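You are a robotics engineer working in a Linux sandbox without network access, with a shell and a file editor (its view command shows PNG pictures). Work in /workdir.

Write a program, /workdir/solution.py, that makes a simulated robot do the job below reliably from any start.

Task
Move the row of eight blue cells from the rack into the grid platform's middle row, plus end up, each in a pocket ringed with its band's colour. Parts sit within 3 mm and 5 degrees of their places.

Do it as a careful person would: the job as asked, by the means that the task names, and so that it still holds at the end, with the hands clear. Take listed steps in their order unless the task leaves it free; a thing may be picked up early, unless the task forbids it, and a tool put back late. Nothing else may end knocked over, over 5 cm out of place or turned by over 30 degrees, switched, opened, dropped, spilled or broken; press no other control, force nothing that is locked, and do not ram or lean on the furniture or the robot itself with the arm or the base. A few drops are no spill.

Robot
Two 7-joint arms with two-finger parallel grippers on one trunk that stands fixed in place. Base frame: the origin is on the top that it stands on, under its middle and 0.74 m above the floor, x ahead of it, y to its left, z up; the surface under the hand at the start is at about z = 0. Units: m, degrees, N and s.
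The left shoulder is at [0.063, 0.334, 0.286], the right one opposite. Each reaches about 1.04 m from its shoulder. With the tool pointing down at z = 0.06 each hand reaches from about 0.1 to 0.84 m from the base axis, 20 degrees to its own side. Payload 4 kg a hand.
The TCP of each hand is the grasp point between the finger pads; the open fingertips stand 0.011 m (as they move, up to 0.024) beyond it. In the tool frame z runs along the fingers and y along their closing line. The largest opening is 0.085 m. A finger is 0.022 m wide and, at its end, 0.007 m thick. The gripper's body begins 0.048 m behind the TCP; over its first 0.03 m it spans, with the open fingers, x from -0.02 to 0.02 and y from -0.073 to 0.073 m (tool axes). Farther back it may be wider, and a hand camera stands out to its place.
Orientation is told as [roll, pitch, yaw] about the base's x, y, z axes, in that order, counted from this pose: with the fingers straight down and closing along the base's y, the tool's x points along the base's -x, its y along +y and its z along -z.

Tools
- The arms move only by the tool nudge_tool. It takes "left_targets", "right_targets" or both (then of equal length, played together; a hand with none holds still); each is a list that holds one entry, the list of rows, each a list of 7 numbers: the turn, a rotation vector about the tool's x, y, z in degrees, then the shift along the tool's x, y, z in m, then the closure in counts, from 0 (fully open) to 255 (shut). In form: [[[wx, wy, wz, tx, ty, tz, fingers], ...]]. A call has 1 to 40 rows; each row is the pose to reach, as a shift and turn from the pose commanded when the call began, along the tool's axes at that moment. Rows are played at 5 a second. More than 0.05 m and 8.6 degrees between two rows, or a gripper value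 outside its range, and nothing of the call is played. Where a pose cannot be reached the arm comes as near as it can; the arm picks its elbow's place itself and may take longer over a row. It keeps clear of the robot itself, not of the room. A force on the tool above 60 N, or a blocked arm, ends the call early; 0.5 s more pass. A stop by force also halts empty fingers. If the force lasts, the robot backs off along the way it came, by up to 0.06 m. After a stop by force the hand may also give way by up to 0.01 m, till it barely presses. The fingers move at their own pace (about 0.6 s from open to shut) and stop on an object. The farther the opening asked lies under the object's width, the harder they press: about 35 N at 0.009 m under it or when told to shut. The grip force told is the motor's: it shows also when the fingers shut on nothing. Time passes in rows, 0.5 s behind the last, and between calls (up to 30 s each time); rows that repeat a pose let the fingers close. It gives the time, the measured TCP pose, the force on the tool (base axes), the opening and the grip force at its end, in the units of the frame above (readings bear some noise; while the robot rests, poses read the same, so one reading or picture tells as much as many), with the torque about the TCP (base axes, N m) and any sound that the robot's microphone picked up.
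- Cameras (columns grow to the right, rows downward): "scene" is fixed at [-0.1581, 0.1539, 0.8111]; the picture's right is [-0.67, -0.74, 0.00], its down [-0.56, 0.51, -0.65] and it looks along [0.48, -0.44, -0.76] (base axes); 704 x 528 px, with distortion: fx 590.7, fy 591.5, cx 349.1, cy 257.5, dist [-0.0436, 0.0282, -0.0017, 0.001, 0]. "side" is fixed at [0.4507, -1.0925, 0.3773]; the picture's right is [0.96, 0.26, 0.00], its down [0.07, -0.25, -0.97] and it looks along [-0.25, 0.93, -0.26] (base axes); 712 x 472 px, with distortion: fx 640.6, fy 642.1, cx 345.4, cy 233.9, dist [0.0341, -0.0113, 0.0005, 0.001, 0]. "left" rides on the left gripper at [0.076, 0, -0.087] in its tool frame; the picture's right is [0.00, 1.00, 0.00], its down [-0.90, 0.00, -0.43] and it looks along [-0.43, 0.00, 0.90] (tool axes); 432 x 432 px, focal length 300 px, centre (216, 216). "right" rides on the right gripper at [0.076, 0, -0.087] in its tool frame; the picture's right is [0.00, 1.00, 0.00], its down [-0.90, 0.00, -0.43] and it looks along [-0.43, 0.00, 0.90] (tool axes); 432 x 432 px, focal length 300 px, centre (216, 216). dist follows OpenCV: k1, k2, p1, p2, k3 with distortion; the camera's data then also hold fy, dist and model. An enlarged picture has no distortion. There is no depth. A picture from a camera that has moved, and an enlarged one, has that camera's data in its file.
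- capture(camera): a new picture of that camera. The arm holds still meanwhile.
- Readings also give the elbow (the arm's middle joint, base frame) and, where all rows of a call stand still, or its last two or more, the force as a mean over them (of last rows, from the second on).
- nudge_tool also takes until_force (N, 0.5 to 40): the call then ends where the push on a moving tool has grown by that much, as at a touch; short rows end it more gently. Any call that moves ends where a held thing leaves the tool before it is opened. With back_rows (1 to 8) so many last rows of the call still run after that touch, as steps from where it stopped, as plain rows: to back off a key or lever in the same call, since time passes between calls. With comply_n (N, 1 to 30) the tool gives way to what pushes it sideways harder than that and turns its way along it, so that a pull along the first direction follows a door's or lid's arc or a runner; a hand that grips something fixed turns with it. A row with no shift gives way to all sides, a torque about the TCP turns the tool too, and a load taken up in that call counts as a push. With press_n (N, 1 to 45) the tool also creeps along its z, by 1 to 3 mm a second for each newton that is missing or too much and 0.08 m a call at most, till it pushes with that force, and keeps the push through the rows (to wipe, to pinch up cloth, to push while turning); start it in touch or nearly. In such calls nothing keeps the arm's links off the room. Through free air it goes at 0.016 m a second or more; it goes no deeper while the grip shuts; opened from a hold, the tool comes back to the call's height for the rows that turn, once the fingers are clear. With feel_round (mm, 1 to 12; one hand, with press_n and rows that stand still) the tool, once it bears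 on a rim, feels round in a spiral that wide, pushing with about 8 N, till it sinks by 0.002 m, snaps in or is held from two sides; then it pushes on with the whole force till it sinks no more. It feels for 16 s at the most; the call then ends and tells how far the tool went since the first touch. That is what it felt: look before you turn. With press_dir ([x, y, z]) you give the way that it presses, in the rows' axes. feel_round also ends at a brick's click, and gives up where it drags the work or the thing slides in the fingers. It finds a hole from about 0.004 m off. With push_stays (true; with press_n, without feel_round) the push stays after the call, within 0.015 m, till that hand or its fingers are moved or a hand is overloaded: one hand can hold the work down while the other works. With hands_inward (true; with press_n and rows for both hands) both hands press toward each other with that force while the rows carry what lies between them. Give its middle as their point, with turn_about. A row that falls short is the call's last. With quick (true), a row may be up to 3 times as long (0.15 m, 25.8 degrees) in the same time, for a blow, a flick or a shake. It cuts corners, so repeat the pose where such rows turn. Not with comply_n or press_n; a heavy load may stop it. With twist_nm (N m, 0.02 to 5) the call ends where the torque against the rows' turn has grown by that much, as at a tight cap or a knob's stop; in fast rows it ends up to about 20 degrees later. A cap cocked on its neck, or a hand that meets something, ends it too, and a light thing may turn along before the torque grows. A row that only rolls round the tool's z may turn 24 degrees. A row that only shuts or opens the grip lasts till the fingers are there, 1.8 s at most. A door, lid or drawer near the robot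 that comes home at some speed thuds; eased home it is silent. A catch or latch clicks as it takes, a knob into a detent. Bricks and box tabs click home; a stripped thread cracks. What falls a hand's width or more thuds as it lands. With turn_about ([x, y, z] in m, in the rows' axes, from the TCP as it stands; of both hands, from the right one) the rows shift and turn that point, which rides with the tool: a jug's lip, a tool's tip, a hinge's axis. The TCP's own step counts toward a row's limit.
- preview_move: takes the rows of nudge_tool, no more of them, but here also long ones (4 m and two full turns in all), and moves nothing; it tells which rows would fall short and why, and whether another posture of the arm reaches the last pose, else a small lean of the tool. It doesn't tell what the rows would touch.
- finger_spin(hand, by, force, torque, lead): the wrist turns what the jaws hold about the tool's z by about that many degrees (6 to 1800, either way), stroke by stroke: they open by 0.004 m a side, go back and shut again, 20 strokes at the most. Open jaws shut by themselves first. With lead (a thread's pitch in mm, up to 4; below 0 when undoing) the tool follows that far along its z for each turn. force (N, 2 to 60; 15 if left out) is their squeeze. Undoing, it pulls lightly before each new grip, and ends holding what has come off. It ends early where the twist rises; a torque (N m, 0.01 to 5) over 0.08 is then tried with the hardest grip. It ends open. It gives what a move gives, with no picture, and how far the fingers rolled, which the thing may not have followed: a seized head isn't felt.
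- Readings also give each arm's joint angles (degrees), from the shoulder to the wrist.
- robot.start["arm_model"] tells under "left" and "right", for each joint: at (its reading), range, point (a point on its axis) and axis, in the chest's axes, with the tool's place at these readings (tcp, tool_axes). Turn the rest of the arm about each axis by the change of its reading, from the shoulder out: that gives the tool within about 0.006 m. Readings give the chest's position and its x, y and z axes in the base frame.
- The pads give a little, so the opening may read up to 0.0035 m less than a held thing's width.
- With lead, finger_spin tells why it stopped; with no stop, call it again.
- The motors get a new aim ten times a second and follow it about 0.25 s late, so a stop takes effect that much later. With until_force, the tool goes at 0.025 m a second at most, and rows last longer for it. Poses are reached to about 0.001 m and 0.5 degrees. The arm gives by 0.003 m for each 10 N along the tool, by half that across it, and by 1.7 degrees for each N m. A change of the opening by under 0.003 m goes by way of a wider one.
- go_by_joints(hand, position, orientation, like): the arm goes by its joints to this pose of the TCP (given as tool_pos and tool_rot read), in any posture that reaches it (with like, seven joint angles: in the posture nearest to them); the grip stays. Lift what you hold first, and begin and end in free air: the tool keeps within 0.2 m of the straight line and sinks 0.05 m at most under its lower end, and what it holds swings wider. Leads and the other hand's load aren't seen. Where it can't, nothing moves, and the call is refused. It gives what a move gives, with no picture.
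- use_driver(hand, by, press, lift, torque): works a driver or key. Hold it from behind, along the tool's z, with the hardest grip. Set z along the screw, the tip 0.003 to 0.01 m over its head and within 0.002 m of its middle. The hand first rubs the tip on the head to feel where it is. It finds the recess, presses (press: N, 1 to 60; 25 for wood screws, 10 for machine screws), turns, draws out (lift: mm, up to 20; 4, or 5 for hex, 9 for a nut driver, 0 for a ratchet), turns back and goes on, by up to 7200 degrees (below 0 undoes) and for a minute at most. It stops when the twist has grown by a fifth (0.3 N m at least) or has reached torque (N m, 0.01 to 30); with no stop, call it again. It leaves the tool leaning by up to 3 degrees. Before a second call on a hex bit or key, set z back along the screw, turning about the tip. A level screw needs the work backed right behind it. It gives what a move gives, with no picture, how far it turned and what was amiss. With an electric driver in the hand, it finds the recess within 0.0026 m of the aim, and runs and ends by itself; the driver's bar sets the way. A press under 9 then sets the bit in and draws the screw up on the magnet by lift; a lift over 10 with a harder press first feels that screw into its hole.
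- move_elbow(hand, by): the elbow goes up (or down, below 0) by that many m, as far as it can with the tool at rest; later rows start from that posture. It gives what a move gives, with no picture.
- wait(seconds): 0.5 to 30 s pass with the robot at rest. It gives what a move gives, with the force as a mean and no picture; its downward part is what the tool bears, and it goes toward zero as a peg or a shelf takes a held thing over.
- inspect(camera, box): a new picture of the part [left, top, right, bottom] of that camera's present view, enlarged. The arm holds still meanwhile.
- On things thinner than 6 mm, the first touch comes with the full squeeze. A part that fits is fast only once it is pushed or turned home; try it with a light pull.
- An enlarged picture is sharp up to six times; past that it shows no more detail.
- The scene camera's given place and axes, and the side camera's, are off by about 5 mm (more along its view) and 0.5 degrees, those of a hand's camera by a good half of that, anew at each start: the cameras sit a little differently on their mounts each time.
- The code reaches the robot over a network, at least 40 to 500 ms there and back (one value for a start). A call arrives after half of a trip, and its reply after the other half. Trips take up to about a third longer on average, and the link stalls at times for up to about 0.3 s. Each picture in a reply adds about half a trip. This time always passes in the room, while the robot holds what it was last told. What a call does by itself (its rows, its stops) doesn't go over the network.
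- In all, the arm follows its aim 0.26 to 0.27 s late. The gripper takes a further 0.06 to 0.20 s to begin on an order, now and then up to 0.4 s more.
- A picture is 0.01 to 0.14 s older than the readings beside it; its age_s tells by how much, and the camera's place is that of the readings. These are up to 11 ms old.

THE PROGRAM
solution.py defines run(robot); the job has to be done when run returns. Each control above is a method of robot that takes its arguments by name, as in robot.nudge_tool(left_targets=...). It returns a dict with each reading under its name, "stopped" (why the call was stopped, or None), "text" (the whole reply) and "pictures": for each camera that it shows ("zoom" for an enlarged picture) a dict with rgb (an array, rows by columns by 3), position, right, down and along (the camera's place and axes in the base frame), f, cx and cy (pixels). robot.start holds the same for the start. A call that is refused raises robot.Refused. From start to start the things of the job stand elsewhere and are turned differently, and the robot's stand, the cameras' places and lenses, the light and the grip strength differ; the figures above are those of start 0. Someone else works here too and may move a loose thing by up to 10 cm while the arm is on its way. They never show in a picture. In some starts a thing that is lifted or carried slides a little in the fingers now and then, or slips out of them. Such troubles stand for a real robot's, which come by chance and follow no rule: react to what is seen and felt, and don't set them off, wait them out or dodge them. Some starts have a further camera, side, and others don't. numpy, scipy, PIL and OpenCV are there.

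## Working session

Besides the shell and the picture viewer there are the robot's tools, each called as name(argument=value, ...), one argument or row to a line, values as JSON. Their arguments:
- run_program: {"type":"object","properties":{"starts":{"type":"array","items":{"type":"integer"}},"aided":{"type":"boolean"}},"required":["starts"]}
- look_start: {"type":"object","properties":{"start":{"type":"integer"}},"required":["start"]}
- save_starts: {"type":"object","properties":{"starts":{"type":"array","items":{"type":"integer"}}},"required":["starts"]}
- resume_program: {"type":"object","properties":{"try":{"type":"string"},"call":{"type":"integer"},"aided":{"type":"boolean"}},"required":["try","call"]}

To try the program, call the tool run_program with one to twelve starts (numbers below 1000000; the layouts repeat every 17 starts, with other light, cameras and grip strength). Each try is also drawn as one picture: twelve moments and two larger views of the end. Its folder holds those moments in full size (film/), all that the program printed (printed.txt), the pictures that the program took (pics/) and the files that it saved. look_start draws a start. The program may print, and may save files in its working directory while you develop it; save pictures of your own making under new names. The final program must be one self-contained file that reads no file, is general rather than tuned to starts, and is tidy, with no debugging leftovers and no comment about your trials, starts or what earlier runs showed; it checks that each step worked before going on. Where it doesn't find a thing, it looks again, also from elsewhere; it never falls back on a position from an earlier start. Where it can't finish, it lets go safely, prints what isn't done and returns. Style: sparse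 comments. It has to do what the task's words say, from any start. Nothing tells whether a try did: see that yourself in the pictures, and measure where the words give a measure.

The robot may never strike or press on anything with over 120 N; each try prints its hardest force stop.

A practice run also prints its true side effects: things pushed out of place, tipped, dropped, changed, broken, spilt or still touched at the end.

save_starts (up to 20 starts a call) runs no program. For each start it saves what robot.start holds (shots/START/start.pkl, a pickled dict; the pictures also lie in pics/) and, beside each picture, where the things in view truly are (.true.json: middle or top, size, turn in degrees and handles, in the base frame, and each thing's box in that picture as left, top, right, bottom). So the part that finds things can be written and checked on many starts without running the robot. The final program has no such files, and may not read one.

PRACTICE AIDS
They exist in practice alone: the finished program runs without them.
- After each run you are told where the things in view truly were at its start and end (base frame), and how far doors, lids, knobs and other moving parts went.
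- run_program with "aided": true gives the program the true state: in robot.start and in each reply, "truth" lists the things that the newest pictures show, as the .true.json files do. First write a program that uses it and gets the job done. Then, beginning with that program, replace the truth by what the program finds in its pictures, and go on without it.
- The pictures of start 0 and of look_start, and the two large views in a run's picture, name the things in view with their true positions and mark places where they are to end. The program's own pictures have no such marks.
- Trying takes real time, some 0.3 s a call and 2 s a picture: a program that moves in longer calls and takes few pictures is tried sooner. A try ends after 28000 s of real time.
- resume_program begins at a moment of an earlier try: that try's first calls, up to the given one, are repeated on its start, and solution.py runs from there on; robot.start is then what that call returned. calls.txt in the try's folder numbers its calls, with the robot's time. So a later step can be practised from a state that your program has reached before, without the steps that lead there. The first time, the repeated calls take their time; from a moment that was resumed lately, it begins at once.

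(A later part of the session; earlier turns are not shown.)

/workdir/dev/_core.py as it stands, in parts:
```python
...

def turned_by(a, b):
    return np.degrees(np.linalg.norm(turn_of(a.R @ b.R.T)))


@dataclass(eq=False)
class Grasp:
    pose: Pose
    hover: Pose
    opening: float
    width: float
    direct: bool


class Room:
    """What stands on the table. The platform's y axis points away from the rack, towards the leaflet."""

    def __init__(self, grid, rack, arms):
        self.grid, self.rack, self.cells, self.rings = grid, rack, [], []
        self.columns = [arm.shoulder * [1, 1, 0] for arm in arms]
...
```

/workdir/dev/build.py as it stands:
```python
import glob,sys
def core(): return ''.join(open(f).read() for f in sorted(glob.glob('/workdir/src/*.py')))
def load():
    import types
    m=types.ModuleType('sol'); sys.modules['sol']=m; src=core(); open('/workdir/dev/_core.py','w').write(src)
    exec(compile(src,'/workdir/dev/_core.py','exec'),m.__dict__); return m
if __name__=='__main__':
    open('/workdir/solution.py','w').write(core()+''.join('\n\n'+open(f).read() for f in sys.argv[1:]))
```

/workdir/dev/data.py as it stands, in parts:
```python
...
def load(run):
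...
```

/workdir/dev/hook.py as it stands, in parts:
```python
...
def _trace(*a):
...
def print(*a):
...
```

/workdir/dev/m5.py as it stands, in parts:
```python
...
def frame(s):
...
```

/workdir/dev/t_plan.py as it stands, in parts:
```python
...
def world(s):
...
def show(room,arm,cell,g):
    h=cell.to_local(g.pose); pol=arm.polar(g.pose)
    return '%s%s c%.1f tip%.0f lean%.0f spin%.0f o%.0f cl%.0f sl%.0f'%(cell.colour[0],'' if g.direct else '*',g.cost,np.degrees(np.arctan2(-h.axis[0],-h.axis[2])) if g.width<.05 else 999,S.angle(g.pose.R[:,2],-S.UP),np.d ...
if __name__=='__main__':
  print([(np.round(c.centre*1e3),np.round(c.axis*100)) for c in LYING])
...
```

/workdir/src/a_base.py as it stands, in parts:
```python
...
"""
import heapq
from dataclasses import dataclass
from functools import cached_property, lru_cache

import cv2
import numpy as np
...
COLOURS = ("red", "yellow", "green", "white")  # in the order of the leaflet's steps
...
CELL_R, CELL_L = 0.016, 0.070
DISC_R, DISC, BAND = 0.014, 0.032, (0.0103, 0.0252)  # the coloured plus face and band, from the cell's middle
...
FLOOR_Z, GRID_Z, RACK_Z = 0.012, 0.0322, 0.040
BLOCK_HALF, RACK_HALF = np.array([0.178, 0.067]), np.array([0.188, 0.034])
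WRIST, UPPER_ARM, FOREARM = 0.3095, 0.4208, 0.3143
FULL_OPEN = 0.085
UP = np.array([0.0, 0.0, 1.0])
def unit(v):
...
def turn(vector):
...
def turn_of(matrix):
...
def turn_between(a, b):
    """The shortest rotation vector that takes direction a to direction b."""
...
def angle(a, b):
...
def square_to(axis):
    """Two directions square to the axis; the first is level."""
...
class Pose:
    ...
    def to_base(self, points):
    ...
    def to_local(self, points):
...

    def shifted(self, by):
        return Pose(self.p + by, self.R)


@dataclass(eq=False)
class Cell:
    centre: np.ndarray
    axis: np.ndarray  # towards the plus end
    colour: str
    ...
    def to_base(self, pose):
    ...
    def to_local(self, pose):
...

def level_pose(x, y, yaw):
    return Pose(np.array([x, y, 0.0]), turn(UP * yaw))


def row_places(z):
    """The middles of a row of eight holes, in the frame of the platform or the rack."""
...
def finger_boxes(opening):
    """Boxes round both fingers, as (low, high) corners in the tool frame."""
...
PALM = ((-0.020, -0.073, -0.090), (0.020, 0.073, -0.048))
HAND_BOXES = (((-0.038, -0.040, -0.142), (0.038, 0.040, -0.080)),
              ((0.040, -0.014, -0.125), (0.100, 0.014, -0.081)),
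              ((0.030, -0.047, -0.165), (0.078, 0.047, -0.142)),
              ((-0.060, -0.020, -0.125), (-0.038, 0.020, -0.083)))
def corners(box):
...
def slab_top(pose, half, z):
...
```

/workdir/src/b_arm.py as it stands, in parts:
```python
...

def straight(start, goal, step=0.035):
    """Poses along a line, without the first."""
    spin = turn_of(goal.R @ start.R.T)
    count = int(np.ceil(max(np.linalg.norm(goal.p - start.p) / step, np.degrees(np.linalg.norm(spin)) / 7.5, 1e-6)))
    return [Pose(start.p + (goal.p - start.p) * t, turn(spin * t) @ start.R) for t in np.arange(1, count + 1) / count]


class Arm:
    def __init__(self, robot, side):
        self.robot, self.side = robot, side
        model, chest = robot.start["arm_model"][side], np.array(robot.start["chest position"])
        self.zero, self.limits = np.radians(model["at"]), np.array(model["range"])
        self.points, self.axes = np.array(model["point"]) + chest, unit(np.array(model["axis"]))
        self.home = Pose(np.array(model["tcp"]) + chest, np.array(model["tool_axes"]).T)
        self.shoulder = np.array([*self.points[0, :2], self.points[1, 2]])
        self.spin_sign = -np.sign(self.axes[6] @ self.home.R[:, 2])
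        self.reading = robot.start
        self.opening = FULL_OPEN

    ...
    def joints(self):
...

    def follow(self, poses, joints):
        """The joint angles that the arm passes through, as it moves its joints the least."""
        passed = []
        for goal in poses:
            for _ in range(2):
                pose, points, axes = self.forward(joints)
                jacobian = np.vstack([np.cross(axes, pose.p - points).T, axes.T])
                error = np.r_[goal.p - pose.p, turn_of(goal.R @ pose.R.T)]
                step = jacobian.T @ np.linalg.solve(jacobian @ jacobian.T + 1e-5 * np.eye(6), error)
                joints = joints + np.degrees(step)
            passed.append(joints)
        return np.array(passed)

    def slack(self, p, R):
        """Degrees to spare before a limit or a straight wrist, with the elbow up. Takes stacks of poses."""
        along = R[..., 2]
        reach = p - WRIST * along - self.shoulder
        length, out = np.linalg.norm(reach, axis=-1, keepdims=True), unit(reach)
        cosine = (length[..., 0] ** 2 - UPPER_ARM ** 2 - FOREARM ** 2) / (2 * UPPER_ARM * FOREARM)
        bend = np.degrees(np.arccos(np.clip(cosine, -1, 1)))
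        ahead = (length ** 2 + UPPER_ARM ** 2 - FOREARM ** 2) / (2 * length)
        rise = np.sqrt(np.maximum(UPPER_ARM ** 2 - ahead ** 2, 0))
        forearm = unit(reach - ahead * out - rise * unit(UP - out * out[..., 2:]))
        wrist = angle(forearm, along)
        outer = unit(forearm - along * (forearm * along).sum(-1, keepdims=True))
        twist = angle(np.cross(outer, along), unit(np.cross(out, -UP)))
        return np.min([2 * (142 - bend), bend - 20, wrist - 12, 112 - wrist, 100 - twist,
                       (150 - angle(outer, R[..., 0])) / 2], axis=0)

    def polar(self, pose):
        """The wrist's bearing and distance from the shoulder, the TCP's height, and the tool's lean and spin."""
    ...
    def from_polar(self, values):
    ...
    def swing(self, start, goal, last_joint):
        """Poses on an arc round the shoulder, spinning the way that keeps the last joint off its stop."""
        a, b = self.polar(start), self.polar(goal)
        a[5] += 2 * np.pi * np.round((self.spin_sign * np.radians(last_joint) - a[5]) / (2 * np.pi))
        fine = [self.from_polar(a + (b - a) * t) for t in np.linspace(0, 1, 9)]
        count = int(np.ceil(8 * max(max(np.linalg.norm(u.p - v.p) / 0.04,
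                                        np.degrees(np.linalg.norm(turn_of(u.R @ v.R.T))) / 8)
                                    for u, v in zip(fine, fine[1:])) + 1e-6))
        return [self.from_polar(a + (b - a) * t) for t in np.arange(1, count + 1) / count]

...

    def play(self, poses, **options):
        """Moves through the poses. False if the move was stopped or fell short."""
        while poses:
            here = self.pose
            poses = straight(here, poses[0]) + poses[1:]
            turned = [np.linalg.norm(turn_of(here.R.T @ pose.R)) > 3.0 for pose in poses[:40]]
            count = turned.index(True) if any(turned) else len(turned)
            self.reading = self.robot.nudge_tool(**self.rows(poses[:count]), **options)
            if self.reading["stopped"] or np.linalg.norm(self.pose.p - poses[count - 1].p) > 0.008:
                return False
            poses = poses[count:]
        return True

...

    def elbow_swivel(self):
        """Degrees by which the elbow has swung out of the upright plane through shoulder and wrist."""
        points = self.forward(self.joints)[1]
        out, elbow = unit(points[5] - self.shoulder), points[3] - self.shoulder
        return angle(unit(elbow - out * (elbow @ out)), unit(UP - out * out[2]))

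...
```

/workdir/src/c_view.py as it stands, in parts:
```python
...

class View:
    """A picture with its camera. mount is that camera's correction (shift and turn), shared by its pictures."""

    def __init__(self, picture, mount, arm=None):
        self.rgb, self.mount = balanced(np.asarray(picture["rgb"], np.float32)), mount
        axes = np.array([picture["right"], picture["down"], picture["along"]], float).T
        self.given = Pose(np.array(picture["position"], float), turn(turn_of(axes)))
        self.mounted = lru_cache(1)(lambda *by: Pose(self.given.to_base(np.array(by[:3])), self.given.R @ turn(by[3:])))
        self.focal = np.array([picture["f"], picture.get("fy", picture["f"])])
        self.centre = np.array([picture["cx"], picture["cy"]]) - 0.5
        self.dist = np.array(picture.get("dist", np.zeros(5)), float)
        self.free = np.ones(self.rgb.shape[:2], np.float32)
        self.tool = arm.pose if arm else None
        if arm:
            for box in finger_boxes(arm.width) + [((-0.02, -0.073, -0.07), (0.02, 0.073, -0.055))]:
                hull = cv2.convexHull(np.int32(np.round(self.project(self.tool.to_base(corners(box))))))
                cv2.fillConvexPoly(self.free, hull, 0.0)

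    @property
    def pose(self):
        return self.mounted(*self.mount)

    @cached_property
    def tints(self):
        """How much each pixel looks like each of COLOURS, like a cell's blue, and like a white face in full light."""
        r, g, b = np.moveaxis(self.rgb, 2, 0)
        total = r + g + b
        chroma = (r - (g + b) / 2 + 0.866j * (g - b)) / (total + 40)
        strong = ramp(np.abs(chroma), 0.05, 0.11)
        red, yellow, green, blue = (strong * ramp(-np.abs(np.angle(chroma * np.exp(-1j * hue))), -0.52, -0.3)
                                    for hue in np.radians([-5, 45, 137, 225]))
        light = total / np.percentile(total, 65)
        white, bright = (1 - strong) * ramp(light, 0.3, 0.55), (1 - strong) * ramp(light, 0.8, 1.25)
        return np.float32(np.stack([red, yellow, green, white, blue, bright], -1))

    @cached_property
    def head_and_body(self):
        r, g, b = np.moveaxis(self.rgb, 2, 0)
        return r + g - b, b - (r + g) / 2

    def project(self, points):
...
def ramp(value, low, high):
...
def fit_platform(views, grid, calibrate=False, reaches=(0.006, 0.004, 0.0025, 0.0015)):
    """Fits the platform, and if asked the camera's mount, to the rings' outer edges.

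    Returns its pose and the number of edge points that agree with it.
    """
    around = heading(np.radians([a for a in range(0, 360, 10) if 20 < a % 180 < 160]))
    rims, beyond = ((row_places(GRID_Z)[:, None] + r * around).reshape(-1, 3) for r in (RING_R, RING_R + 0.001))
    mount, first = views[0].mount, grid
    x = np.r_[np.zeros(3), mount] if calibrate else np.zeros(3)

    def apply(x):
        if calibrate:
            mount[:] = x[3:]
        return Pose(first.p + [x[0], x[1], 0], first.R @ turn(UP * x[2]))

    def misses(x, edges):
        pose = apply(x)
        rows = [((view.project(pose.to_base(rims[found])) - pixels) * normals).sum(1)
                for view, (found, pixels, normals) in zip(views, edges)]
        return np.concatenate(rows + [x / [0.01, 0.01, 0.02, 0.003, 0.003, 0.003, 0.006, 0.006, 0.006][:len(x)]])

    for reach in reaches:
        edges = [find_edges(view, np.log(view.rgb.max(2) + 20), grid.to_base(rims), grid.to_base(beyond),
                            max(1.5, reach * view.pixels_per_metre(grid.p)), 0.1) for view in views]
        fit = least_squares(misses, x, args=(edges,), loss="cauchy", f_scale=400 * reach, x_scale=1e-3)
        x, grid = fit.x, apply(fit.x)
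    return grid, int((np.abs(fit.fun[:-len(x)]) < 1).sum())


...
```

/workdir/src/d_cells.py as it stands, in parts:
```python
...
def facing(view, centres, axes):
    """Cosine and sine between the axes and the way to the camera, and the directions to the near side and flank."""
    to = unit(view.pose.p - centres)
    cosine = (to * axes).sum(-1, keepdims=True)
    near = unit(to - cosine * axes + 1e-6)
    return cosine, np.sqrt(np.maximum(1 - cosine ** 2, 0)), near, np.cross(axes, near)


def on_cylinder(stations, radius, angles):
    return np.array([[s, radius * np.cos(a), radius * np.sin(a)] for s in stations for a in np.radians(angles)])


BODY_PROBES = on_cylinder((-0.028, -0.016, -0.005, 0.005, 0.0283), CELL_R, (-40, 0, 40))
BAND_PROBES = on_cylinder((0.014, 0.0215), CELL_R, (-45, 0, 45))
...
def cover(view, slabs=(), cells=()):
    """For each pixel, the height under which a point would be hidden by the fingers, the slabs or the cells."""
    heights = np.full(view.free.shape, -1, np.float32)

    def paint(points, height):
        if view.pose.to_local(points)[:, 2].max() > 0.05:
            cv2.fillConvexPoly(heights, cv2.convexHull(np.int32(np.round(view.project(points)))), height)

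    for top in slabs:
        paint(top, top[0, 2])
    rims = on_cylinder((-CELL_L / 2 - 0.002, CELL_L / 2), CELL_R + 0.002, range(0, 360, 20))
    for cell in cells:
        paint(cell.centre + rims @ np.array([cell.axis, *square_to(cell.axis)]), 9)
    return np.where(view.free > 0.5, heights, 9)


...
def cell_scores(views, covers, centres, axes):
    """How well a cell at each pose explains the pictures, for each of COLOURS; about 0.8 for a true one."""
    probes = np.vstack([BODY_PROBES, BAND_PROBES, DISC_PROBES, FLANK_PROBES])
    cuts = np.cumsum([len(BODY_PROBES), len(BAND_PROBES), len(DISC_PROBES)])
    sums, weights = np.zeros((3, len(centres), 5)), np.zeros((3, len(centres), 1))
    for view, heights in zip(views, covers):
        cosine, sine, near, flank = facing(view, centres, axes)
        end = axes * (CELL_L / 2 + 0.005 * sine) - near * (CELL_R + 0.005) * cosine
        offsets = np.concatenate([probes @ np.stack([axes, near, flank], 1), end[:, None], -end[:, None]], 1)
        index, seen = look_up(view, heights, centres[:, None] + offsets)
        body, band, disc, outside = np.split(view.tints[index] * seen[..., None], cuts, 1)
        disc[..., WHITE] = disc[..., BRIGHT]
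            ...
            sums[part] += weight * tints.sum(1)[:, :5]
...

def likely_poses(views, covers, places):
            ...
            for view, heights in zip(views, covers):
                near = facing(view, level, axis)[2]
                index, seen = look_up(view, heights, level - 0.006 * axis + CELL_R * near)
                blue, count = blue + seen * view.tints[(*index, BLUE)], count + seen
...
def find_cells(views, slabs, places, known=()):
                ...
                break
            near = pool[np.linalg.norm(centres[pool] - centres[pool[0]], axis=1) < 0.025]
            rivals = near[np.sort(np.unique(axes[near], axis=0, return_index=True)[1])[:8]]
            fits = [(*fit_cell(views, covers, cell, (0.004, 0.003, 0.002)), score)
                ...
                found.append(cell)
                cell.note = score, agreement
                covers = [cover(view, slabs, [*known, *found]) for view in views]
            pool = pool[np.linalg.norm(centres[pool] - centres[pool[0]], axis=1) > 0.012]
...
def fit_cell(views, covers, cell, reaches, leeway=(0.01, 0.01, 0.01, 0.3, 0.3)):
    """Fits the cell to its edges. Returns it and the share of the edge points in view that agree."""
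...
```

View /workdir/view/a.png

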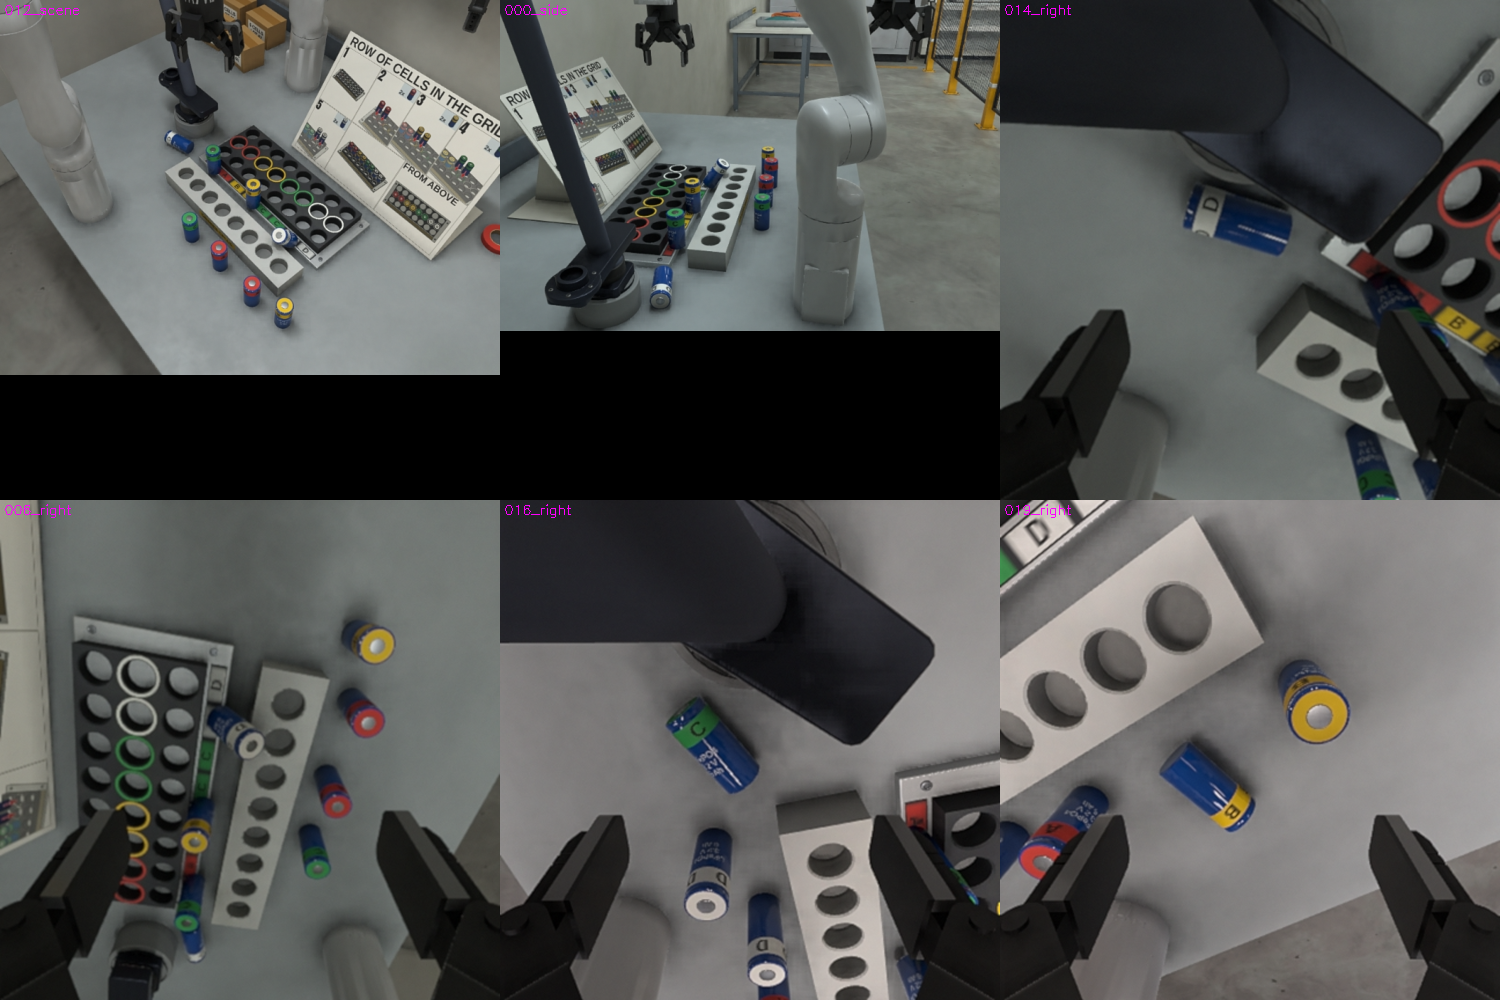

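```bash
cd /workdir/dev && python3 - <<'EOF'
import pickle
seen=set()
for r in ['003_start2','004_start2','006_start15']:
    st,log=pickle.load(open('/workdir/runs/'+r+'/log.pkl','rb'))
    for n,k,x in log:
        if x is None: continue
        key=(n,x['stopped'] is None,tuple(sorted(a for a in x if not a.startswith(('left_','right_','chest')))))
        if key in seen: continue
        seen.add(key); print(n,{a:b for a,b in k.items() if 'targets' not in a},'pose' if 'left_tool_pos' in x else 'NOPOSE',key[2],x['stopped'],{a:(b['rgb'].shape,b['f'],b['cx']) for a,b in x['pictures'].items()})
EOF
```

```text
nudge_tool {} pose ("left joints allow a turn about the tool's z of", 'pictures', 'stopped', 'text', 'time', 'truth') None {}
go_by_joints {'hand': 'left', 'position': [0.35, 0.4, 0.42], 'orientation': [0, 0, 0]} pose ('pictures', 'stopped', 'stopped (left hand)', 'stops so far', 'text', 'the left upper arm leant on something, up to 30 N', 'time', 'truth') stopped (left hand): the arm was blocked (upper arm on something outside); the commanded pose is now the measured one {}
preview_move {} NOPOSE ('pictures', 'right hand would fall short', 'stopped', 'text', 'truth') None {}
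capture {'camera': 'scene'} NOPOSE ('pictures', 'stopped', 'taken', 'text', 'truth') None {'scene': ((528, 704, 3), 680.2, 349.1)}
go_by_joints {'hand': 'right', 'position': [0.33, -0.08, 0.25], 'orientation': [0, 0, 0]} pose ('pictures', 'stopped', 'stops so far', 'text', 'the left upper arm leant on something, up to 14 N', 'time', 'truth') None {}
inspect {'camera': 'right', 'box': [108, 80, 324, 296]} NOPOSE ('2.00 times; it has an f, cx and cy of its own', 'pictures', 'stopped', 'text', 'truth') None {'zoom': ((432, 432, 3), 599.5, 216.0)}
go_by_joints {'hand': 'right', 'position': [0.33, -0.02, 0.16], 'orientation': [0, 0, 90]} pose ('pictures', 'stopped', 'stops so far', 'text', 'the left upper arm leant on something, up to 13 N', 'time', 'truth') None {}
inspect {'camera': 'scene', 'box': [420, 100, 704, 400]} NOPOSE ('1.73 times; it has an f, cx and cy of its own', 'pictures', 'stopped', 'text', 'truth') None {'zoom': ((525, 704, 3), 1179.4, 61.4)}
inspect {'camera': 'scene', 'box': [220, 220, 540, 470]} NOPOSE ('2.09 times; it has an f, cx and cy of its own', 'pictures', 'stopped', 'text', 'truth') None {'zoom': ((525, 704, 3), 1419.6, 287.1)}
nudge_tool {} pose ("left joints allow a turn about the tool's z of", 'pictures', 'state', 'stopped', 'text', 'time', 'truth') None {}
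move_elbow {'hand': 'left', 'by': 0.2} pose ('left hand out of reach, approached as far as the arm can', 'pictures', 'state', 'stopped', 'text', 'time', 'truth') None {}
move_elbow {'hand': 'right', 'by': 0.2} pose ('pictures', 'right hand out of reach, approached as far as the arm can', 'state', 'stopped', 'text', 'time', 'truth') None {}
nudge_tool {} pose ('pictures', "right joints allow a turn about the tool's z of", 'state', 'stopped', 'text', 'time', 'truth') None {}
nudge_tool {} pose ('pictures', 'right hand out of reach, approached as far as the arm can', "right joints allow a turn about the tool's z of", 'state', 'stopped', 'text', 'time', 'truth') None {}
capture {'camera': 'right'} NOPOSE ('pictures', 'state', 'stopped', 'taken', 'text', 'truth') None {'right': ((432, 432, 3), 299.7, 216.0)}
inspect {'camera': 'right', 'box': [108, 60, 324, 276]} NOPOSE ('2.00 times; it has an f, cx and cy of its own', 'pictures', 'state', 'stopped', 'text', 'truth') None {'zoom': ((432, 432, 3), 599.5, 216.0)}
inspect {'camera': 'right', 'box': [116, 200, 316, 400]} NOPOSE ('2.16 times; it has an f, cx and cy of its own', 'pictures', 'state', 'stopped', 'text', 'truth') None {'zoom': ((432, 432, 3), 647.4, 216.0)}
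nudge_tool {'until_force': 6} pose ('pictures', "right joints allow a turn about the tool's z of", 'state', 'stopped', 'stopped in row 5 (right hand)', 'text', 'time', 'truth') stopped in row 5 (right hand): the force on the tool changed by as much as was asked; the commanded pose now lies on the row's line, as far along as the tool got {}
go_by_joints {'hand': 'right', 'position': [0.42600000000000005, -0.03799999999999998, 0.3], 'orientation': [0.0, 0.0, -90.0], 'like': [38.57573246655938, 20.0, 0.0, 90.0, 0.0, 70.0, 51.424267533440606]} pose ('pictures', 'stopped', 'text', 'time', 'truth') None {}
nudge_tool {} pose ('pictures', "right joints allow a turn about the tool's z of", 'stopped', 'text', 'time', 'truth') None {}
nudge_tool {} pose ('pictures', 'right hand out of reach, approached as far as the arm can', "right joints allow a turn about the tool's z of", 'stopped', 'text', 'time', 'truth') None {}
```

```bash
cd /workdir && python3 - <<'EOF'
import re
def sub(f,a,b,n=1):
    s=open(f).read(); assert s.count(a)>=1,(f,a); open(f,'w').write(s.replace(a,b) if n==0 else s.replace(a,b,n))
A,B,C,D,E=['src/'+x for x in('a_base.py','b_arm.py','c_view.py','d_cells.py','e_plan.py')]
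sub(A,"import heapq\nfrom dataclasses","import heapq\nfrom copy import copy\nfrom dataclasses")
sub(A,"from functools import cached_property, lru_cache\n","from functools import cached_property, lru_cache\nfrom itertools import islice\n")
sub(A,'''    def shifted(self, by):
        return Pose(self.p + by, self.R)
''','''    def shifted(self, by):
        return Pose(self.p + by, self.R)

    def carried(self, cell, goal):
        """This pose, moved along with a cell that goes to the goal by the least turn."""
        R = turn(turn_between(cell.axis, goal.axis))
        return Pose(goal.centre + R @ (self.p - cell.centre), R @ self.R)
''')
sub(A,'''def level_pose(''','''def turned_by(a, b):
    return np.degrees(np.linalg.norm(turn_of(a.R @ b.R.T)))


def near(a, b, metres, degrees):
    return np.linalg.norm(a.p - b.p) < metres and turned_by(a, b) < degrees


def on_cylinder(stations, radius, angles):
    return np.array([[s, radius * np.cos(a), radius * np.sin(a)] for s in stations for a in np.radians(angles)])


def cell_points(cell, margin=0.0):
    rims = on_cylinder(np.linspace(-CELL_L / 2 - margin, CELL_L / 2, 5), CELL_R + margin, range(0, 360, 30))
    return cell.centre + rims @ np.array([cell.axis, *square_to(cell.axis)])


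def level_pose(''')
sub(D,'''def on_cylinder(stations, radius, angles):
    return np.array([[s, radius * np.cos(a), radius * np.sin(a)] for s in stations for a in np.radians(angles)])


''','')
# arm
sub(B,'''    count = int(np.ceil(max(np.linalg.norm(goal.p - start.p) / step, np.degrees(np.linalg.norm(spin)) / 7.5, 1e-6)))''',
 '''    count = int(np.ceil(max(np.linalg.norm(goal.p - start.p) / step, turned_by(start, goal) / 8.2, 1e-6)))''')
sub(B,"def straight(start, goal, step=0.035):","def straight(start, goal, step=0.045):")
s=open(B).read()
s=s[:s.index("    def follow(")]+s[s.index("    def slack("):]
s=s.replace('''        self.zero, self.limits = np.radians(model["at"]), np.array(model["range"])
''','''        self.zero = np.radians(model["at"])
''').replace("bend - 20, wrist","bend - 35, wrist").replace("(150 - angle(outer, R[..., 0])) / 2","(160 - angle(outer, R[..., 0])) / 2")
s=s.replace('''        count = int(np.ceil(8 * max(max(np.linalg.norm(u.p - v.p) / 0.04,
                                        np.degrees(np.linalg.norm(turn_of(u.R @ v.R.T))) / 8)
                                    for u, v in zip(fine, fine[1:])) + 1e-6))
''','''        count = int(8 * max(max(np.linalg.norm(u.p - v.p) / 0.04, turned_by(u, v) / 8) for u, v in zip(fine, fine[1:]))) + 1
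''')
s=s[:s.index("    def play(")]+'''    def can_pass(self, poses):
        rows = self.rows(poses[::-int(np.ceil(len(poses) / 40))][::-1])
        try:
            return self.side + " hand would fall short" not in self.robot.preview_move(**rows)
        except self.robot.Refused:
            return False

    def play(self, poses, **options):
        """Moves through the poses. False if the move was stopped or fell short."""
        while poses:
            way = [self.pose]
            while poses and len(way) < 30 and turned_by(way[0], poses[0]) < 170:
                way, poses = way + straight(way[-1], poses[0]), poses[1:]
            self.reading = self.robot.nudge_tool(**self.rows(way[1:]), **options)
            if self.reading["stopped"] or not near(self.pose, way[-1], 0.008, 5):
                return False
        return True

    def grip(self, opening):
        self.opening = opening
        self.play([self.pose])

    def rest(self, seconds):
        self.reading = self.robot.wait(seconds=seconds)

'''+s[s.index("    def elbow_swivel("):]
open(B,'w').write(s)
# view
s=open(C).read()
s=s.replace('''class View:''','''@lru_cache(32)
def mounted(given, *correction):
    return Pose(given.to_base(np.array(correction[:3])), given.R @ turn(correction[3:]))


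class View:''')
s=s.replace('''        self.mounted = lru_cache(1)(lambda *by: Pose(self.given.to_base(np.array(by[:3])), self.given.R @ turn(by[3:])))
''','')
s=s[:s.index("        self.tool = arm.pose if")]+'''        if arm:
            self.tool = arm.pose
            for box in finger_boxes(arm.width) + [((-0.02, -0.073, -0.07), (0.02, 0.073, -0.055))]:
                self.paint(self.free, self.tool.to_base(corners(box)), 0.0)

    @property
    def pose(self):
        return mounted(self.given, *self.mount)

    def paint(self, image, points, value):
        if self.pose.to_local(points)[:, 2].max() > 0.03:
            cv2.fillConvexPoly(image, cv2.convexHull(np.int32(np.round(self.project(points)))), value)

    def without(self, cells):
        """The view with the cells left out, as far as they stand above the platform."""
        view = copy(self)
        view.free = self.free.copy()
        for cell in cells:
            view.paint(view.free, np.maximum(cell_points(cell, 0.001), (-9, -9, GRID_Z)), 0.0)
        return view

    def from_tool(self):
        view = copy(self)
        view.given = Pose(self.tool.to_local(self.given.p), self.tool.R.T @ self.given.R)
        return view

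'''+s[s.index("    @cached_property\n    def tints"):]
s=s.replace('''    """Fits the platform, and if asked the camera's mount, to the rings' outer edges.
''','''    """Fits the platform to the rings' outer edges, and with it either the camera's mount or the platform's height.
''')
s=s.replace('''    x = np.r_[np.zeros(3), mount] if calibrate else np.zeros(3)
''','''    x = np.r_[0, 0, 0, mount] if calibrate else np.zeros(4)
    leeway = [0.01, 0.01, 0.02] + [0.003] * 3 + [0.006] * 3 if calibrate else [reaches[0] / 2] * 2 + [0.005, 0.0005]
''').replace('''        return Pose(first.p + [x[0], x[1], 0], first.R @ turn(UP * x[2]))''','''        return Pose(first.p + [x[0], x[1], 0 if calibrate else x[3]], first.R @ turn(UP * x[2]))''')
s=s.replace("[x / [0.01, 0.01, 0.02, 0.003, 0.003, 0.003, 0.006, 0.006, 0.006][:len(x)]]","[x / leeway]")
s=s.replace('''    return grid, int((np.abs(fit.fun[:-len(x)]) < 1).sum())''','''    return Pose(grid.p * [1, 1, 0], grid.R), int((np.abs(fit.fun[:-len(x)]) < 1).sum())''')
open(C,'w').write(s)
s=open(D).read()
s=s[:s.index("\n    def paint(points, height):")]+'''    for top in slabs:
        view.paint(heights, top, top[0, 2])
    for cell in cells:
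        view.paint(heights, cell_points(cell, 0.002), 9)
'''+s[s.index("    return np.where(view.free > 0.5, heights, 9)"):]
s=s.replace("                cell.note = score, agreement\n","")
s=s.replace("near = unit(to - cosine * axes + 1e-6)","front = unit(to - cosine * axes + 1e-6)").replace("near, np.cross(axes, near)","front, np.cross(axes, front)")
s=s.replace("cosine, sine, near, flank","cosine, sine, front, flank").replace("- near * (CELL_R","- front * (CELL_R").replace("[axes, near, flank]","[axes, front, flank]")
s=s.replace("near = facing(view, level, axis)[2]","front = facing(view, level, axis)[2]").replace("CELL_R * near)","CELL_R * front)")
s=s.replace("near = pool[np.linalg","close = pool[np.linalg").replace("rivals = near[np.sort(np.unique(axes[near]","rivals = close[np.sort(np.unique(axes[close]")
s+='''

def settled(cell):
    """The cell made to stand or lie exactly, where it nearly does."""
    cell, tilt = copy(cell), angle(cell.axis, UP)
    if abs(tilt - 90) > 83:
        cell.axis = UP * np.sign(cell.axis[2])
    elif abs(tilt - 90) < 7:
        cell.axis = unit(cell.axis * [1, 1, 0])
    if cell.centre[2] < cell.half_height + 0.004:
        cell.centre = np.array([*cell.centre[:2], cell.half_height])
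    return cell


def cell_at(views, covers, guess, reaches, leeway):
    """The cell close to the guess, or None if the pictures don't show it there."""
    cell, agreement = fit_cell(views, covers, guess, reaches, leeway)
    score = cell_scores(views, covers, cell.centre[None], cell.axis[None])[0, COLOURS.index(cell.colour)]
    _trace("      cell_at", cell.colour, np.round(cell.centre * 1e3, 1), np.round(cell.axis, 3), "moved", np.round((cell.centre - guess.centre) * 1e3, 1), "%.2f %.2f" % (agreement, score))
    return cell if agreement > 0.35 and score > 0.4 else None


def find_held(view, held):
    """The cell in the fingers, in the tool frame, wherever it has slid or tipped; None if it isn't seen."""
    views = [view.from_tool()]
    covers = [cover(views[0])]
    tip, x, z = (v.reshape(-1, 1) for v in np.mgrid[-1:1.01:0.1, -0.016:0.017:0.002, -0.02:0.031:0.002])
    axes = turn(tip * [0, 1, 0]) @ held.axis
    centres = held.centre * [1, 0, 1] + x * [1, 0, 0] + z * UP
    scores = cell_scores(views, covers, centres, axes)[:, COLOURS.index(held.colour)]
    best = np.argmax(scores - (0.1 * np.abs(tip) + 4 * np.hypot(x, z))[:, 0])
    return cell_at(views, covers, Cell(centres[best], axes[best], held.colour), (0.004, 0.003, 0.002, 0.001),
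                   (0.003, 0.0005, 0.003, 0.01, 0.1))
'''
open(D,'w').write(s)
EOF
cat > src/e_plan.py <<'EOF'


# ---------------------------------------------------------------- planning

SAFE_Z = 0.102  # over any standing cell
RELEASE = 0.044


def outside(gaps):
    return np.linalg.norm(np.maximum(gaps, 0), axis=-1) + np.minimum(gaps.max(-1), 0)


def box_distance(points, low, high):
    return outside(np.maximum(low - points, points - high))


def rod_distance(points, start, axis, length, radius):
    offset = points - start
    along = offset @ axis
    across = np.sqrt(np.maximum(np.einsum("...i,...i", offset, offset) - along ** 2, 0)) - radius
    along = np.abs(along - length / 2) - length / 2
    return np.hypot(np.maximum(across, 0), np.maximum(along, 0)) + np.minimum(np.maximum(across, along), 0)


def shell(box, step):
    lines = [np.linspace(lo, hi, int(np.ceil((hi - lo) / step)) + 1) for lo, hi in zip(*box)]
    points = np.stack(np.meshgrid(*lines), -1).reshape(-1, 3)
    return points[(np.isclose(points, box[0]) | np.isclose(points, box[1])).any(1)]


@lru_cache(None)
def hand_points(opening, coarse=1):
    """Points on the hand and wrist, in the tool frame."""
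    wrist = on_cylinder(np.arange(-WRIST - 0.05, -0.14, 0.03), 0.048, range(0, 360, 30))[:, ::-1]
    return np.vstack([*(shell(box, 0.0075 * coarse) for box in finger_boxes(opening)), shell(PALM, 0.013 * coarse),
                      *(shell(box, 0.02 * coarse) for box in HAND_BOXES), wrist])


def tightness(clearance):
    return np.where(clearance < 0.0025, np.inf, 3 * ramp(-clearance, -0.012, 0) ** 2)


def strain(slack):
    return np.where(slack < 4, np.inf, 2 * ramp(-slack, -22, 0) ** 2)


class Room:
    """What stands on the table. The platform's y axis points away from the rack, towards the leaflet."""

    def __init__(self, grid, rack, arms):
        self.grid, self.rack, self.cells, self.rings = grid, rack, [], []
        self.near_arm, self.far_arm = sorted(arms, key=lambda arm: grid.to_local(arm.shoulder)[1])

    @property
    def slabs(self):
        return slab_top(self.grid, BLOCK_HALF, GRID_Z), slab_top(self.rack, RACK_HALF, RACK_Z)

    def places(self, xs, ys, step):
        x, y = np.meshgrid(np.arange(*xs, step), np.arange(*ys, step))
        return self.grid.to_base(np.stack([x.ravel(), y.ravel(), np.zeros(x.size)], -1))

    def seat(self, pocket, grid=None):
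        return Cell((grid or self.grid).to_base(row_places(FLOOR_Z + CELL_L / 2)[pocket]), UP, self.rings[pocket])

    def pocket_of(self, cell):
        """The pocket in which the cell rightly stands, or None."""
        for pocket, colour in enumerate(self.rings):
            if (colour == cell.colour and np.linalg.norm(self.seat(pocket).centre - cell.centre) < 0.006
                    and angle(cell.axis, UP) < 9):
                return pocket
        return None

    def others(self, cell):
        return [other for other in self.cells if other is not cell]

    def blocked(self, pocket, cells):
        return self.cell_distance(cell_points(self.seat(pocket)) + 0.01 * UP, cells).min() < 0.003

    def free_pockets(self, cell):
        return [pocket for pocket, colour in enumerate(self.rings)
                if colour == cell.colour and not self.blocked(pocket, self.others(cell))]

    @staticmethod
    def cell_distance(points, cells):
        nearest, flat = np.ones(points.shape[:-1]), points.reshape(-1, 3)
        low, high = flat.min(0, initial=9), flat.max(0, initial=-9)
        for cell in cells:
            if box_distance(cell.centre, low, high) < 0.07:
                nearest = np.minimum(nearest, rod_distance(points, cell.foot, cell.axis, CELL_L, CELL_R))
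        return nearest

    def robot_distance(self, points):
        """From the post in the middle of the robot, its leaning pole, and the arms' columns."""
        post = [rod_distance(points, np.zeros(3), UP, 0.04, 0.05), rod_distance(points, np.zeros(3), UP, 0.083, 0.046),
                box_distance(points, (-0.095, -0.028, 0.083), (0.07, 0.028, 0.103)),
                rod_distance(points, 0.1 * UP, unit(np.array([-0.28, 0, 0.96])), 0.8, 0.018)]
        return np.min(post + [rod_distance(points, arm.shoulder * [1, 1, 0], UP, 0.33, 0.047)
                              for arm in (self.near_arm, self.far_arm)], axis=0)

    def clearance(self, points, cells):
        """Each point's distance from everything, up to 0.03. Heights are well known, so the table's counts double."""
        local = self.grid.to_local(points)
        x, y, z = np.moveaxis(local, -1, 0)
        leaflet = np.max([0.82 * (0.08 + 0.7 * z - y), z - 0.27, np.minimum(np.abs(x) - 0.37, 0.18 - y)], axis=0)
        nearest = np.min([leaflet, 2 * z, np.full_like(z, 0.03)], axis=0)
        inner, low = points[..., 0] < 0.15, z < SAFE_Z + 0.02
        nearest[inner] = np.minimum(nearest[inner], self.robot_distance(points[inner]) - 0.003)
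        nearest[low] = np.minimum(nearest[low], self.cell_distance(points[low], cells))
        low = z < RACK_Z + 0.03
        nearest[low] = np.min([nearest[low], box_distance(local[low], (-0.192, -0.096, -1), (0.192, 0.082, FLOOR_Z)),
                               box_distance(local[low], (*-BLOCK_HALF, -1), (*BLOCK_HALF, GRID_Z)),
                               box_distance(self.rack.to_local(points[low]), (*-RACK_HALF, -1), (*RACK_HALF, RACK_Z))],
                              axis=0)
        return nearest

    def swept(self, points, start, goal, cells):
        """The least clearance of the tool's points on a straight way without turning."""
        way = np.linspace(0, 1, int(np.linalg.norm(goal.p - start.p) / 0.012) + 2)[:, None, None] ** 1.5
        return self.clearance(start.to_base(points) + way * (goal.p - start.p), cells).min()


def above(pose, points, way=UP, height=SAFE_Z):
    """The pose moved along the way until all the tool's points are over the standing cells."""
    return pose.shifted(way * max(height - pose.to_base(points)[:, 2].min(), 0) / way[2])


def hold_of(tip, depth, crossing, colour):
    """A cell in the tool frame, tipped about the closing line; its axis crosses the tool's at that depth."""
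    axis = -np.array([np.sin(np.radians(tip)), 0, np.cos(np.radians(tip))])
    return Cell(crossing * UP - axis * (DISC - depth), axis, colour)


def endwise(held):
    return abs(held.axis[1]) > 0.9


def grip_width(held):
    return CELL_L if endwise(held) else 2 * CELL_R


def release_width(held):
    return FULL_OPEN if endwise(held) else RELEASE


def insertable(held):
    """Whether the hand's camera can measure a cell so held against a ring."""
    return not endwise(held) and -20 < np.degrees(np.arctan2(-held.axis[0], -held.axis[2])) < 56


def contact_length(held):
    line = held.centre + np.arange(-CELL_L / 2, DISC, 0.001)[:, None] * held.axis
    return 0.001 * ((np.abs(line[:, 0]) < 0.011) & (np.abs(line[:, 2] - 0.005) < 0.0186)).sum()


def holds(cell):
    """Ways to have the cell in the fingers, each with its cost."""
    for tip in (0, 10, 20, 30, 37, 45, 52, 60, 70, 80, 90, 120, 135, -12, -30, -45, -60, -75, -90, -120, -135):
        for depth, crossing in ((0.017, 0.005), (0.010, 0.009), (0.018, 0.013), (0.018, 0.0175), (0.034, 0.016)):
            held = hold_of(tip, depth, crossing, cell.colour)
            if contact_length(held) > 0.017:
                yield held, abs(tip) / 70 + 60 * max(0.036 - contact_length(held), 0)
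    if abs(cell.axis[2]) < 0.3:
        yield Cell(0.008 * UP, np.array([0.0, 1, 0]), cell.colour), 2.5


def poses_round(held, cell, step):
    """The tool's poses, turned in steps about the cell's axis, that give this hold on it."""
    across = unit(np.cross(held.axis, np.cross((1, 0, 0) if endwise(held) else (0, 1, 0), held.axis)))
    inner = np.array([held.axis, across, np.cross(held.axis, across)])
    outer = np.array([cell.axis, *square_to(cell.axis)]).T
    R = turn(cell.axis * np.radians(np.arange(0, 360, step))[:, None]) @ outer @ inner
    return cell.centre - R @ held.centre, R


def ranked(room, arm, held, p, R, cells):
    """Those of the poses in which the held cell can be let go, with their costs, the best first."""
    cost = strain(np.minimum(arm.slack(p, R), arm.slack(p + 0.09 * UP, R)))
    for coarse, lifts in ((2, [0]), (1, [0, 0.03])):
        usable = np.flatnonzero(np.isfinite(cost))
        points = p[usable, None] + hand_points(release_width(held), coarse) @ R[usable].transpose(0, 2, 1)
        price = tightness(np.min([room.clearance(points + lift * UP, cells).min(1) for lift in lifts], axis=0))
        cost[usable] += np.where(np.isfinite(price), price * (coarse == 1), np.inf)
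    return [(cost[k], Pose(p[k], R[k])) for k in np.argsort(cost) if np.isfinite(cost[k])]


def set_downs(room, arm, held, goal, cells):
    return ranked(room, arm, held, *poses_round(held, goal, 10), cells)


def spare_spots(room, cells):
    """Free places on the table within easy reach, the nearest to the platform first."""
    spots = room.places((-0.4, 0.41), (-0.32, -0.03), 0.02)
    low = spots + 0.02 * UP
    free = np.min([*(np.linalg.norm(low - cell.centre, axis=1) - 0.035 for cell in cells), room.robot_distance(low) - 0.06,
                   box_distance(room.grid.to_local(low), (-0.2, -0.1, -1), (0.2, 0.1, 1)),
                   box_distance(room.rack.to_local(low), (*-RACK_HALF, -1), (*RACK_HALF, 1))], axis=0)
    radius = np.linalg.norm((spots - room.near_arm.shoulder)[:, :2], axis=1)
    cost = (20 * np.maximum(0.07 - free, 0) + 5 * np.maximum(np.abs(radius - 0.43) - 0.06, 0)
            + np.linalg.norm(spots - room.grid.p, axis=1))
    chosen = []
    for k in np.argsort(cost):
        if free[k] > 0.04 and len(chosen) < 6 and all(np.linalg.norm(spots[k] - spot) > 0.08 for spot in chosen):
            chosen.append(spots[k])
    return chosen


def set_asides(room, arm, held, tool, cells):
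    """Where to put the held cell for a better grasp by the near arm: upright if that can be done, else lying handily."""
    spots = spare_spots(room, cells)
    for spot in spots:
        if ways := set_downs(room, arm, held, Cell(spot + CELL_L / 2 * UP, UP, held.colour), cells):
            return ways
    axis = tool.R @ held.axis
    level = turn(turn_between(axis, unit(axis * [1, 1, 0] + [1e-4, 0, 0]))) @ tool.R
    R = turn(UP * np.radians(np.arange(0, 360, 10))[:, None]) @ level
    ways, next_hold = [], hold_of(45, 0.018, 0.0175, held.colour)
    for spot in spots:
        for cost, pose in ranked(room, arm, held, spot + CELL_R * UP - R @ held.centre, R, cells):
            p, again = poses_round(next_hold, held.to_base(pose), 180)
            k = [again[:, 2, 2].argmin()]
            ways += [(1 + cost + price, pose) for price, _ in ranked(room, room.near_arm, next_hold, p[k], again[k], cells)]
        if ways and min(way[0] for way in ways) < 2.5:
            break
    return sorted(ways, key=lambda way: way[0])


@dataclass(eq=False)
class Grasp:
    held: Cell
    pose: Pose
    cost: float
    direct: bool  # else the cell has to be set aside and taken anew
    hover: Pose = None
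    opening: float = 0


def grasps(room, arm, cell, pockets):
    """Yields the grasps for the cell, the good ones first; each is examined in stages, as far as it stays ahead."""
    others, queue = room.others(cell), []
    for held, cost in holds(cell):
        p, R = poses_round(held, cell, 7.5)
        lean, direct = angle(R[..., 2], -UP), bool(pockets) and insertable(held)
        costs = cost + lean / 150 + 4 * (not direct) + strain(np.minimum(arm.slack(p, R), arm.slack(p + 0.07 * UP, R)))
        for k in np.flatnonzero(np.isfinite(costs) & (lean < 66)):
            queue.append((costs[k], len(queue), 0, Grasp(held, Pose(p[k], R[k]), costs[k], direct)))

    @lru_cache(None)
    def placings(held):
        return [(price + pocket / 4 - pockets[0] / 4, arm.polar(pose)[5])
                for pocket in pockets for price, pose in set_downs(room, arm, held, room.seat(pocket), others)]

    def fit(grasp):
        return 0.3 * tightness(room.clearance(grasp.pose.to_base(hand_points(grip_width(grasp.held), 2)), others).min())

    def approach(grasp):
        pose, trials = grasp.pose, []
        for opening in (FULL_OPEN,) if endwise(grasp.held) else (0.056, 0.047, 0.041):
            points = hand_points(opening)
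            if room.clearance(pose.to_base(points), room.cells).min() < 0.0025:
                continue
            for extra, way in ((0, UP), (0.1, -pose.R[:, 2])):
                hover = above(pose, points, way)
                price = tightness(room.swept(points, pose, hover, room.cells)) + strain(arm.slack(hover.p, hover.R)) / 2
                trials.append((price + extra, opening, hover))
            if min(trial[0] for trial in trials) < 0.3:
                break
        price, grasp.opening, grasp.hover = min(trials + [(np.inf, 0, None)], key=lambda trial: trial[0])
        lifted = above(pose, cell_points(grasp.held))
        return price + tightness(room.swept(hand_points(grip_width(grasp.held), 2), pose, lifted, others)) / 2

    def insertion(grasp):
        if not grasp.direct:
            return 0
        spin = arm.polar(grasp.pose)[5]
        prices = [price + abs(there - spin) / 6 for price, there in placings(grasp.held)]
        grasp.direct = bool(prices)
        return min(prices + [4])

    def detour(grasp):
        return 0 if grasp.direct else min([way[0] for way in set_asides(room, arm, grasp.held, grasp.pose, others)] + [np.inf])

    stages = fit, insertion, approach, detour
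    heapq.heapify(queue)
    while queue:
        _, order, stage, grasp = heapq.heappop(queue)
        if stage == len(stages):
            yield grasp
            continue
        grasp.cost = grasp.cost + stages[stage](grasp)
        if np.isfinite(grasp.cost):
            heapq.heappush(queue, (grasp.cost * (1 - 0.02 * 2 ** stage) - 0.05 * (stage + 1), order, stage + 1, grasp))


def routes(room, arm, goal, points):
    """Yields ways for the tool to the goal that keep its points over what is low and clear of what is tall."""
    start, middle = above(arm.pose, points), room.grid.to_base(np.array([0, -0.08, 0]))

    def eased(pose):
        return pose.shifted(0.09 * unit((middle - pose.p) * [1, 1, 0]) + 0.02 * UP)

    reach, spin = middle - arm.shoulder, (arm.polar(start)[5] + arm.polar(goal)[5]) / 2
    low, high = (arm.from_polar([np.arctan2(reach[1], reach[0]), 0.42, z, 0, 0, spin]) for z in (0.24, 0.4))
    least = min(0.011, *(room.clearance(pose.to_base(points), room.cells).min() for pose in (start, goal))) - 0.001
    for stops in ([], [eased(goal)], [eased(start)], [eased(start), eased(goal)], [low], [high],
                  [eased(start), low, eased(goal)], [eased(start), high, eased(goal)]):
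        poses, last_joint = [start], arm.joints[6]
        for stop in stops + [goal]:
            poses += [above(pose, points) for pose in arm.swing(poses[-1], stop, last_joint)]
            last_joint = np.degrees(arm.polar(stop)[5]) * arm.spin_sign
        p, R = np.array([pose.p for pose in poses]), np.array([pose.R for pose in poses])
        if (room.clearance(p[:, None] + points @ R.transpose(0, 2, 1), room.cells).min() > least
                and arm.slack(p, R).min() > min(2, arm.slack(start.p, start.R) - 2)):
            yield poses
EOF
cd dev && python3 - <<'EOF'
s=open('t_plan.py').read()
s=s.replace("g.width<.05","not S.endwise(g.held)")
s=s[:s.index("if __name__")]+'''def choose(room):
    todo=sorted([c for c in room.cells if room.pocket_of(c) is None],key=lambda c:S.COLOURS.index(c.colour))
    for arm in (room.near_arm,room.far_arm):
        opts=[]
        for cell in todo:
            g=next(S.grasps(room,arm,cell,room.free_pockets(cell)),None)
            if g: opts.append((g.cost,arm,cell,g))
            if g and g.cost<2.5: break
        if opts: return min(opts,key=lambda o:o[0])[1:]
if __name__=='__main__':
  for s in [int(a) for a in sys.argv[1:]] or range(17):
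    room,arm=world(s); out=[]; t=time.time()
    for _ in range(12):
        t1=time.time(); ch=choose(room)
        if not ch: break
        arm,cell,g=ch
        out.append(('FAR ' if arm is room.far_arm else '')+show(room,arm,cell,g)+(' %.0fs'%(time.time()-t1) if time.time()-t1>3 else ''))
        new=room.seat(room.free_pockets(cell)[0]) if g.direct else g.held.to_base(S.set_asides(room,arm,g.held,g.pose,room.others(cell))[0][1])
        if not g.direct: out[-1]+=' -> %s %s'%(np.round(new.centre*1e3),np.round(new.axis*100))
        room.cells=room.others(cell)+[new]
    print(s,'%.0fs'%(time.time()-t),'LEFT %d'%sum(room.pocket_of(c) is None for c in room.cells),' | '.join(out),flush=True)
'''
open('t_plan.py','w').write(s)
s=open('build.py').read()
s=s.replace("sys.modules['sol']=m;","sys.modules['sol']=m; m._trace=lambda *a:None;")
open('build.py','w').write(s)
EOF
python3 t_plan.py 0 15 2
```

```text
0 31s LEFT 0 r c0.8 tip30 lean30 spin-0 o56 cl12 sl21 | r c0.5 tip10 lean10 spin37 o56 cl12 sl22 | y c0.4 tip10 lean10 spin41 o56 cl12 sl20 | g c0.4 tip10 lean10 spin-29 o56 cl12 sl22 6s | w c0.9 tip30 lean30 spin0 o56 cl12 sl17 5s | w c1.0 tip30 lean30 spin-1 o56 cl12 sl16 5s | y* c9.1 tip120 lean30 spin41 o56 cl11 sl11 5s -> [ 541. -350.   16.] [ 10. -99.  -0.] | y c4.1 tip30 lean60 spin127 o56 cl10 sl5 | FAR g* c14.2 tip-120 lean30 spin-123 o41 cl3 sl7 4s -> [ 541. -350.   16.] [ 53. -85.  -0.] | g* c6.8 tip-60 lean30 spin-41 o56 cl12 sl36 -> [ 541. -350.   35.] [  0.   0. 100.] | g c0.1 tip0 lean0 spin70 o56 cl12 sl29
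15 14s LEFT 0 r c0.4 tip10 lean10 spin39 o56 cl12 sl23 | r c0.2 tip-0 lean0 spin50 o56 cl12 sl21 | y c0.3 tip-0 lean0 spin63 o56 cl12 sl17 | y c0.1 tip-0 lean0 spin-17 o56 cl12 sl30 | g c0.4 tip10 lean10 spin-2 o56 cl12 sl24 | g c0.6 tip10 lean10 spin18 o56 cl11 sl16 | w c1.6 tip37 lean4 spin54 o56 cl12 sl29 5s | FAR w* c8.8 tip999 lean8 spin18 o85 cl7 sl27 4s -> [580. -95.  16.] [-29.  96.   0.] | w c2.7 tip37 lean53 spin-122 o56 cl11 sl12
2 8s LEFT 0 r c0.3 tip10 lean10 spin1 o56 cl12 sl22 | r c0.4 tip-0 lean0 spin68 o56 cl12 sl14 | y c1.4 tip30 lean2 spin45 o56 cl12 sl19 | y c0.1 tip-0 lean0 spin73 o56 cl12 sl27 | g c0.8 tip30 lean30 spin-12 o56 cl12 sl21 | g c0.5 tip20 lean20 spin-18 o56 cl12 sl25 | w c1.4 tip37 lean11 spin47 o56 cl12 sl34 4s | w c0.4 tip10 lean10 spin0 o56 cl12 sl27/workdir/dev/_core.py:889: RuntimeWarning: invalid value encountered in multiply
  cost[usable] += np.where(np.isfinite(price), price * (coarse == 1), np.inf)
```

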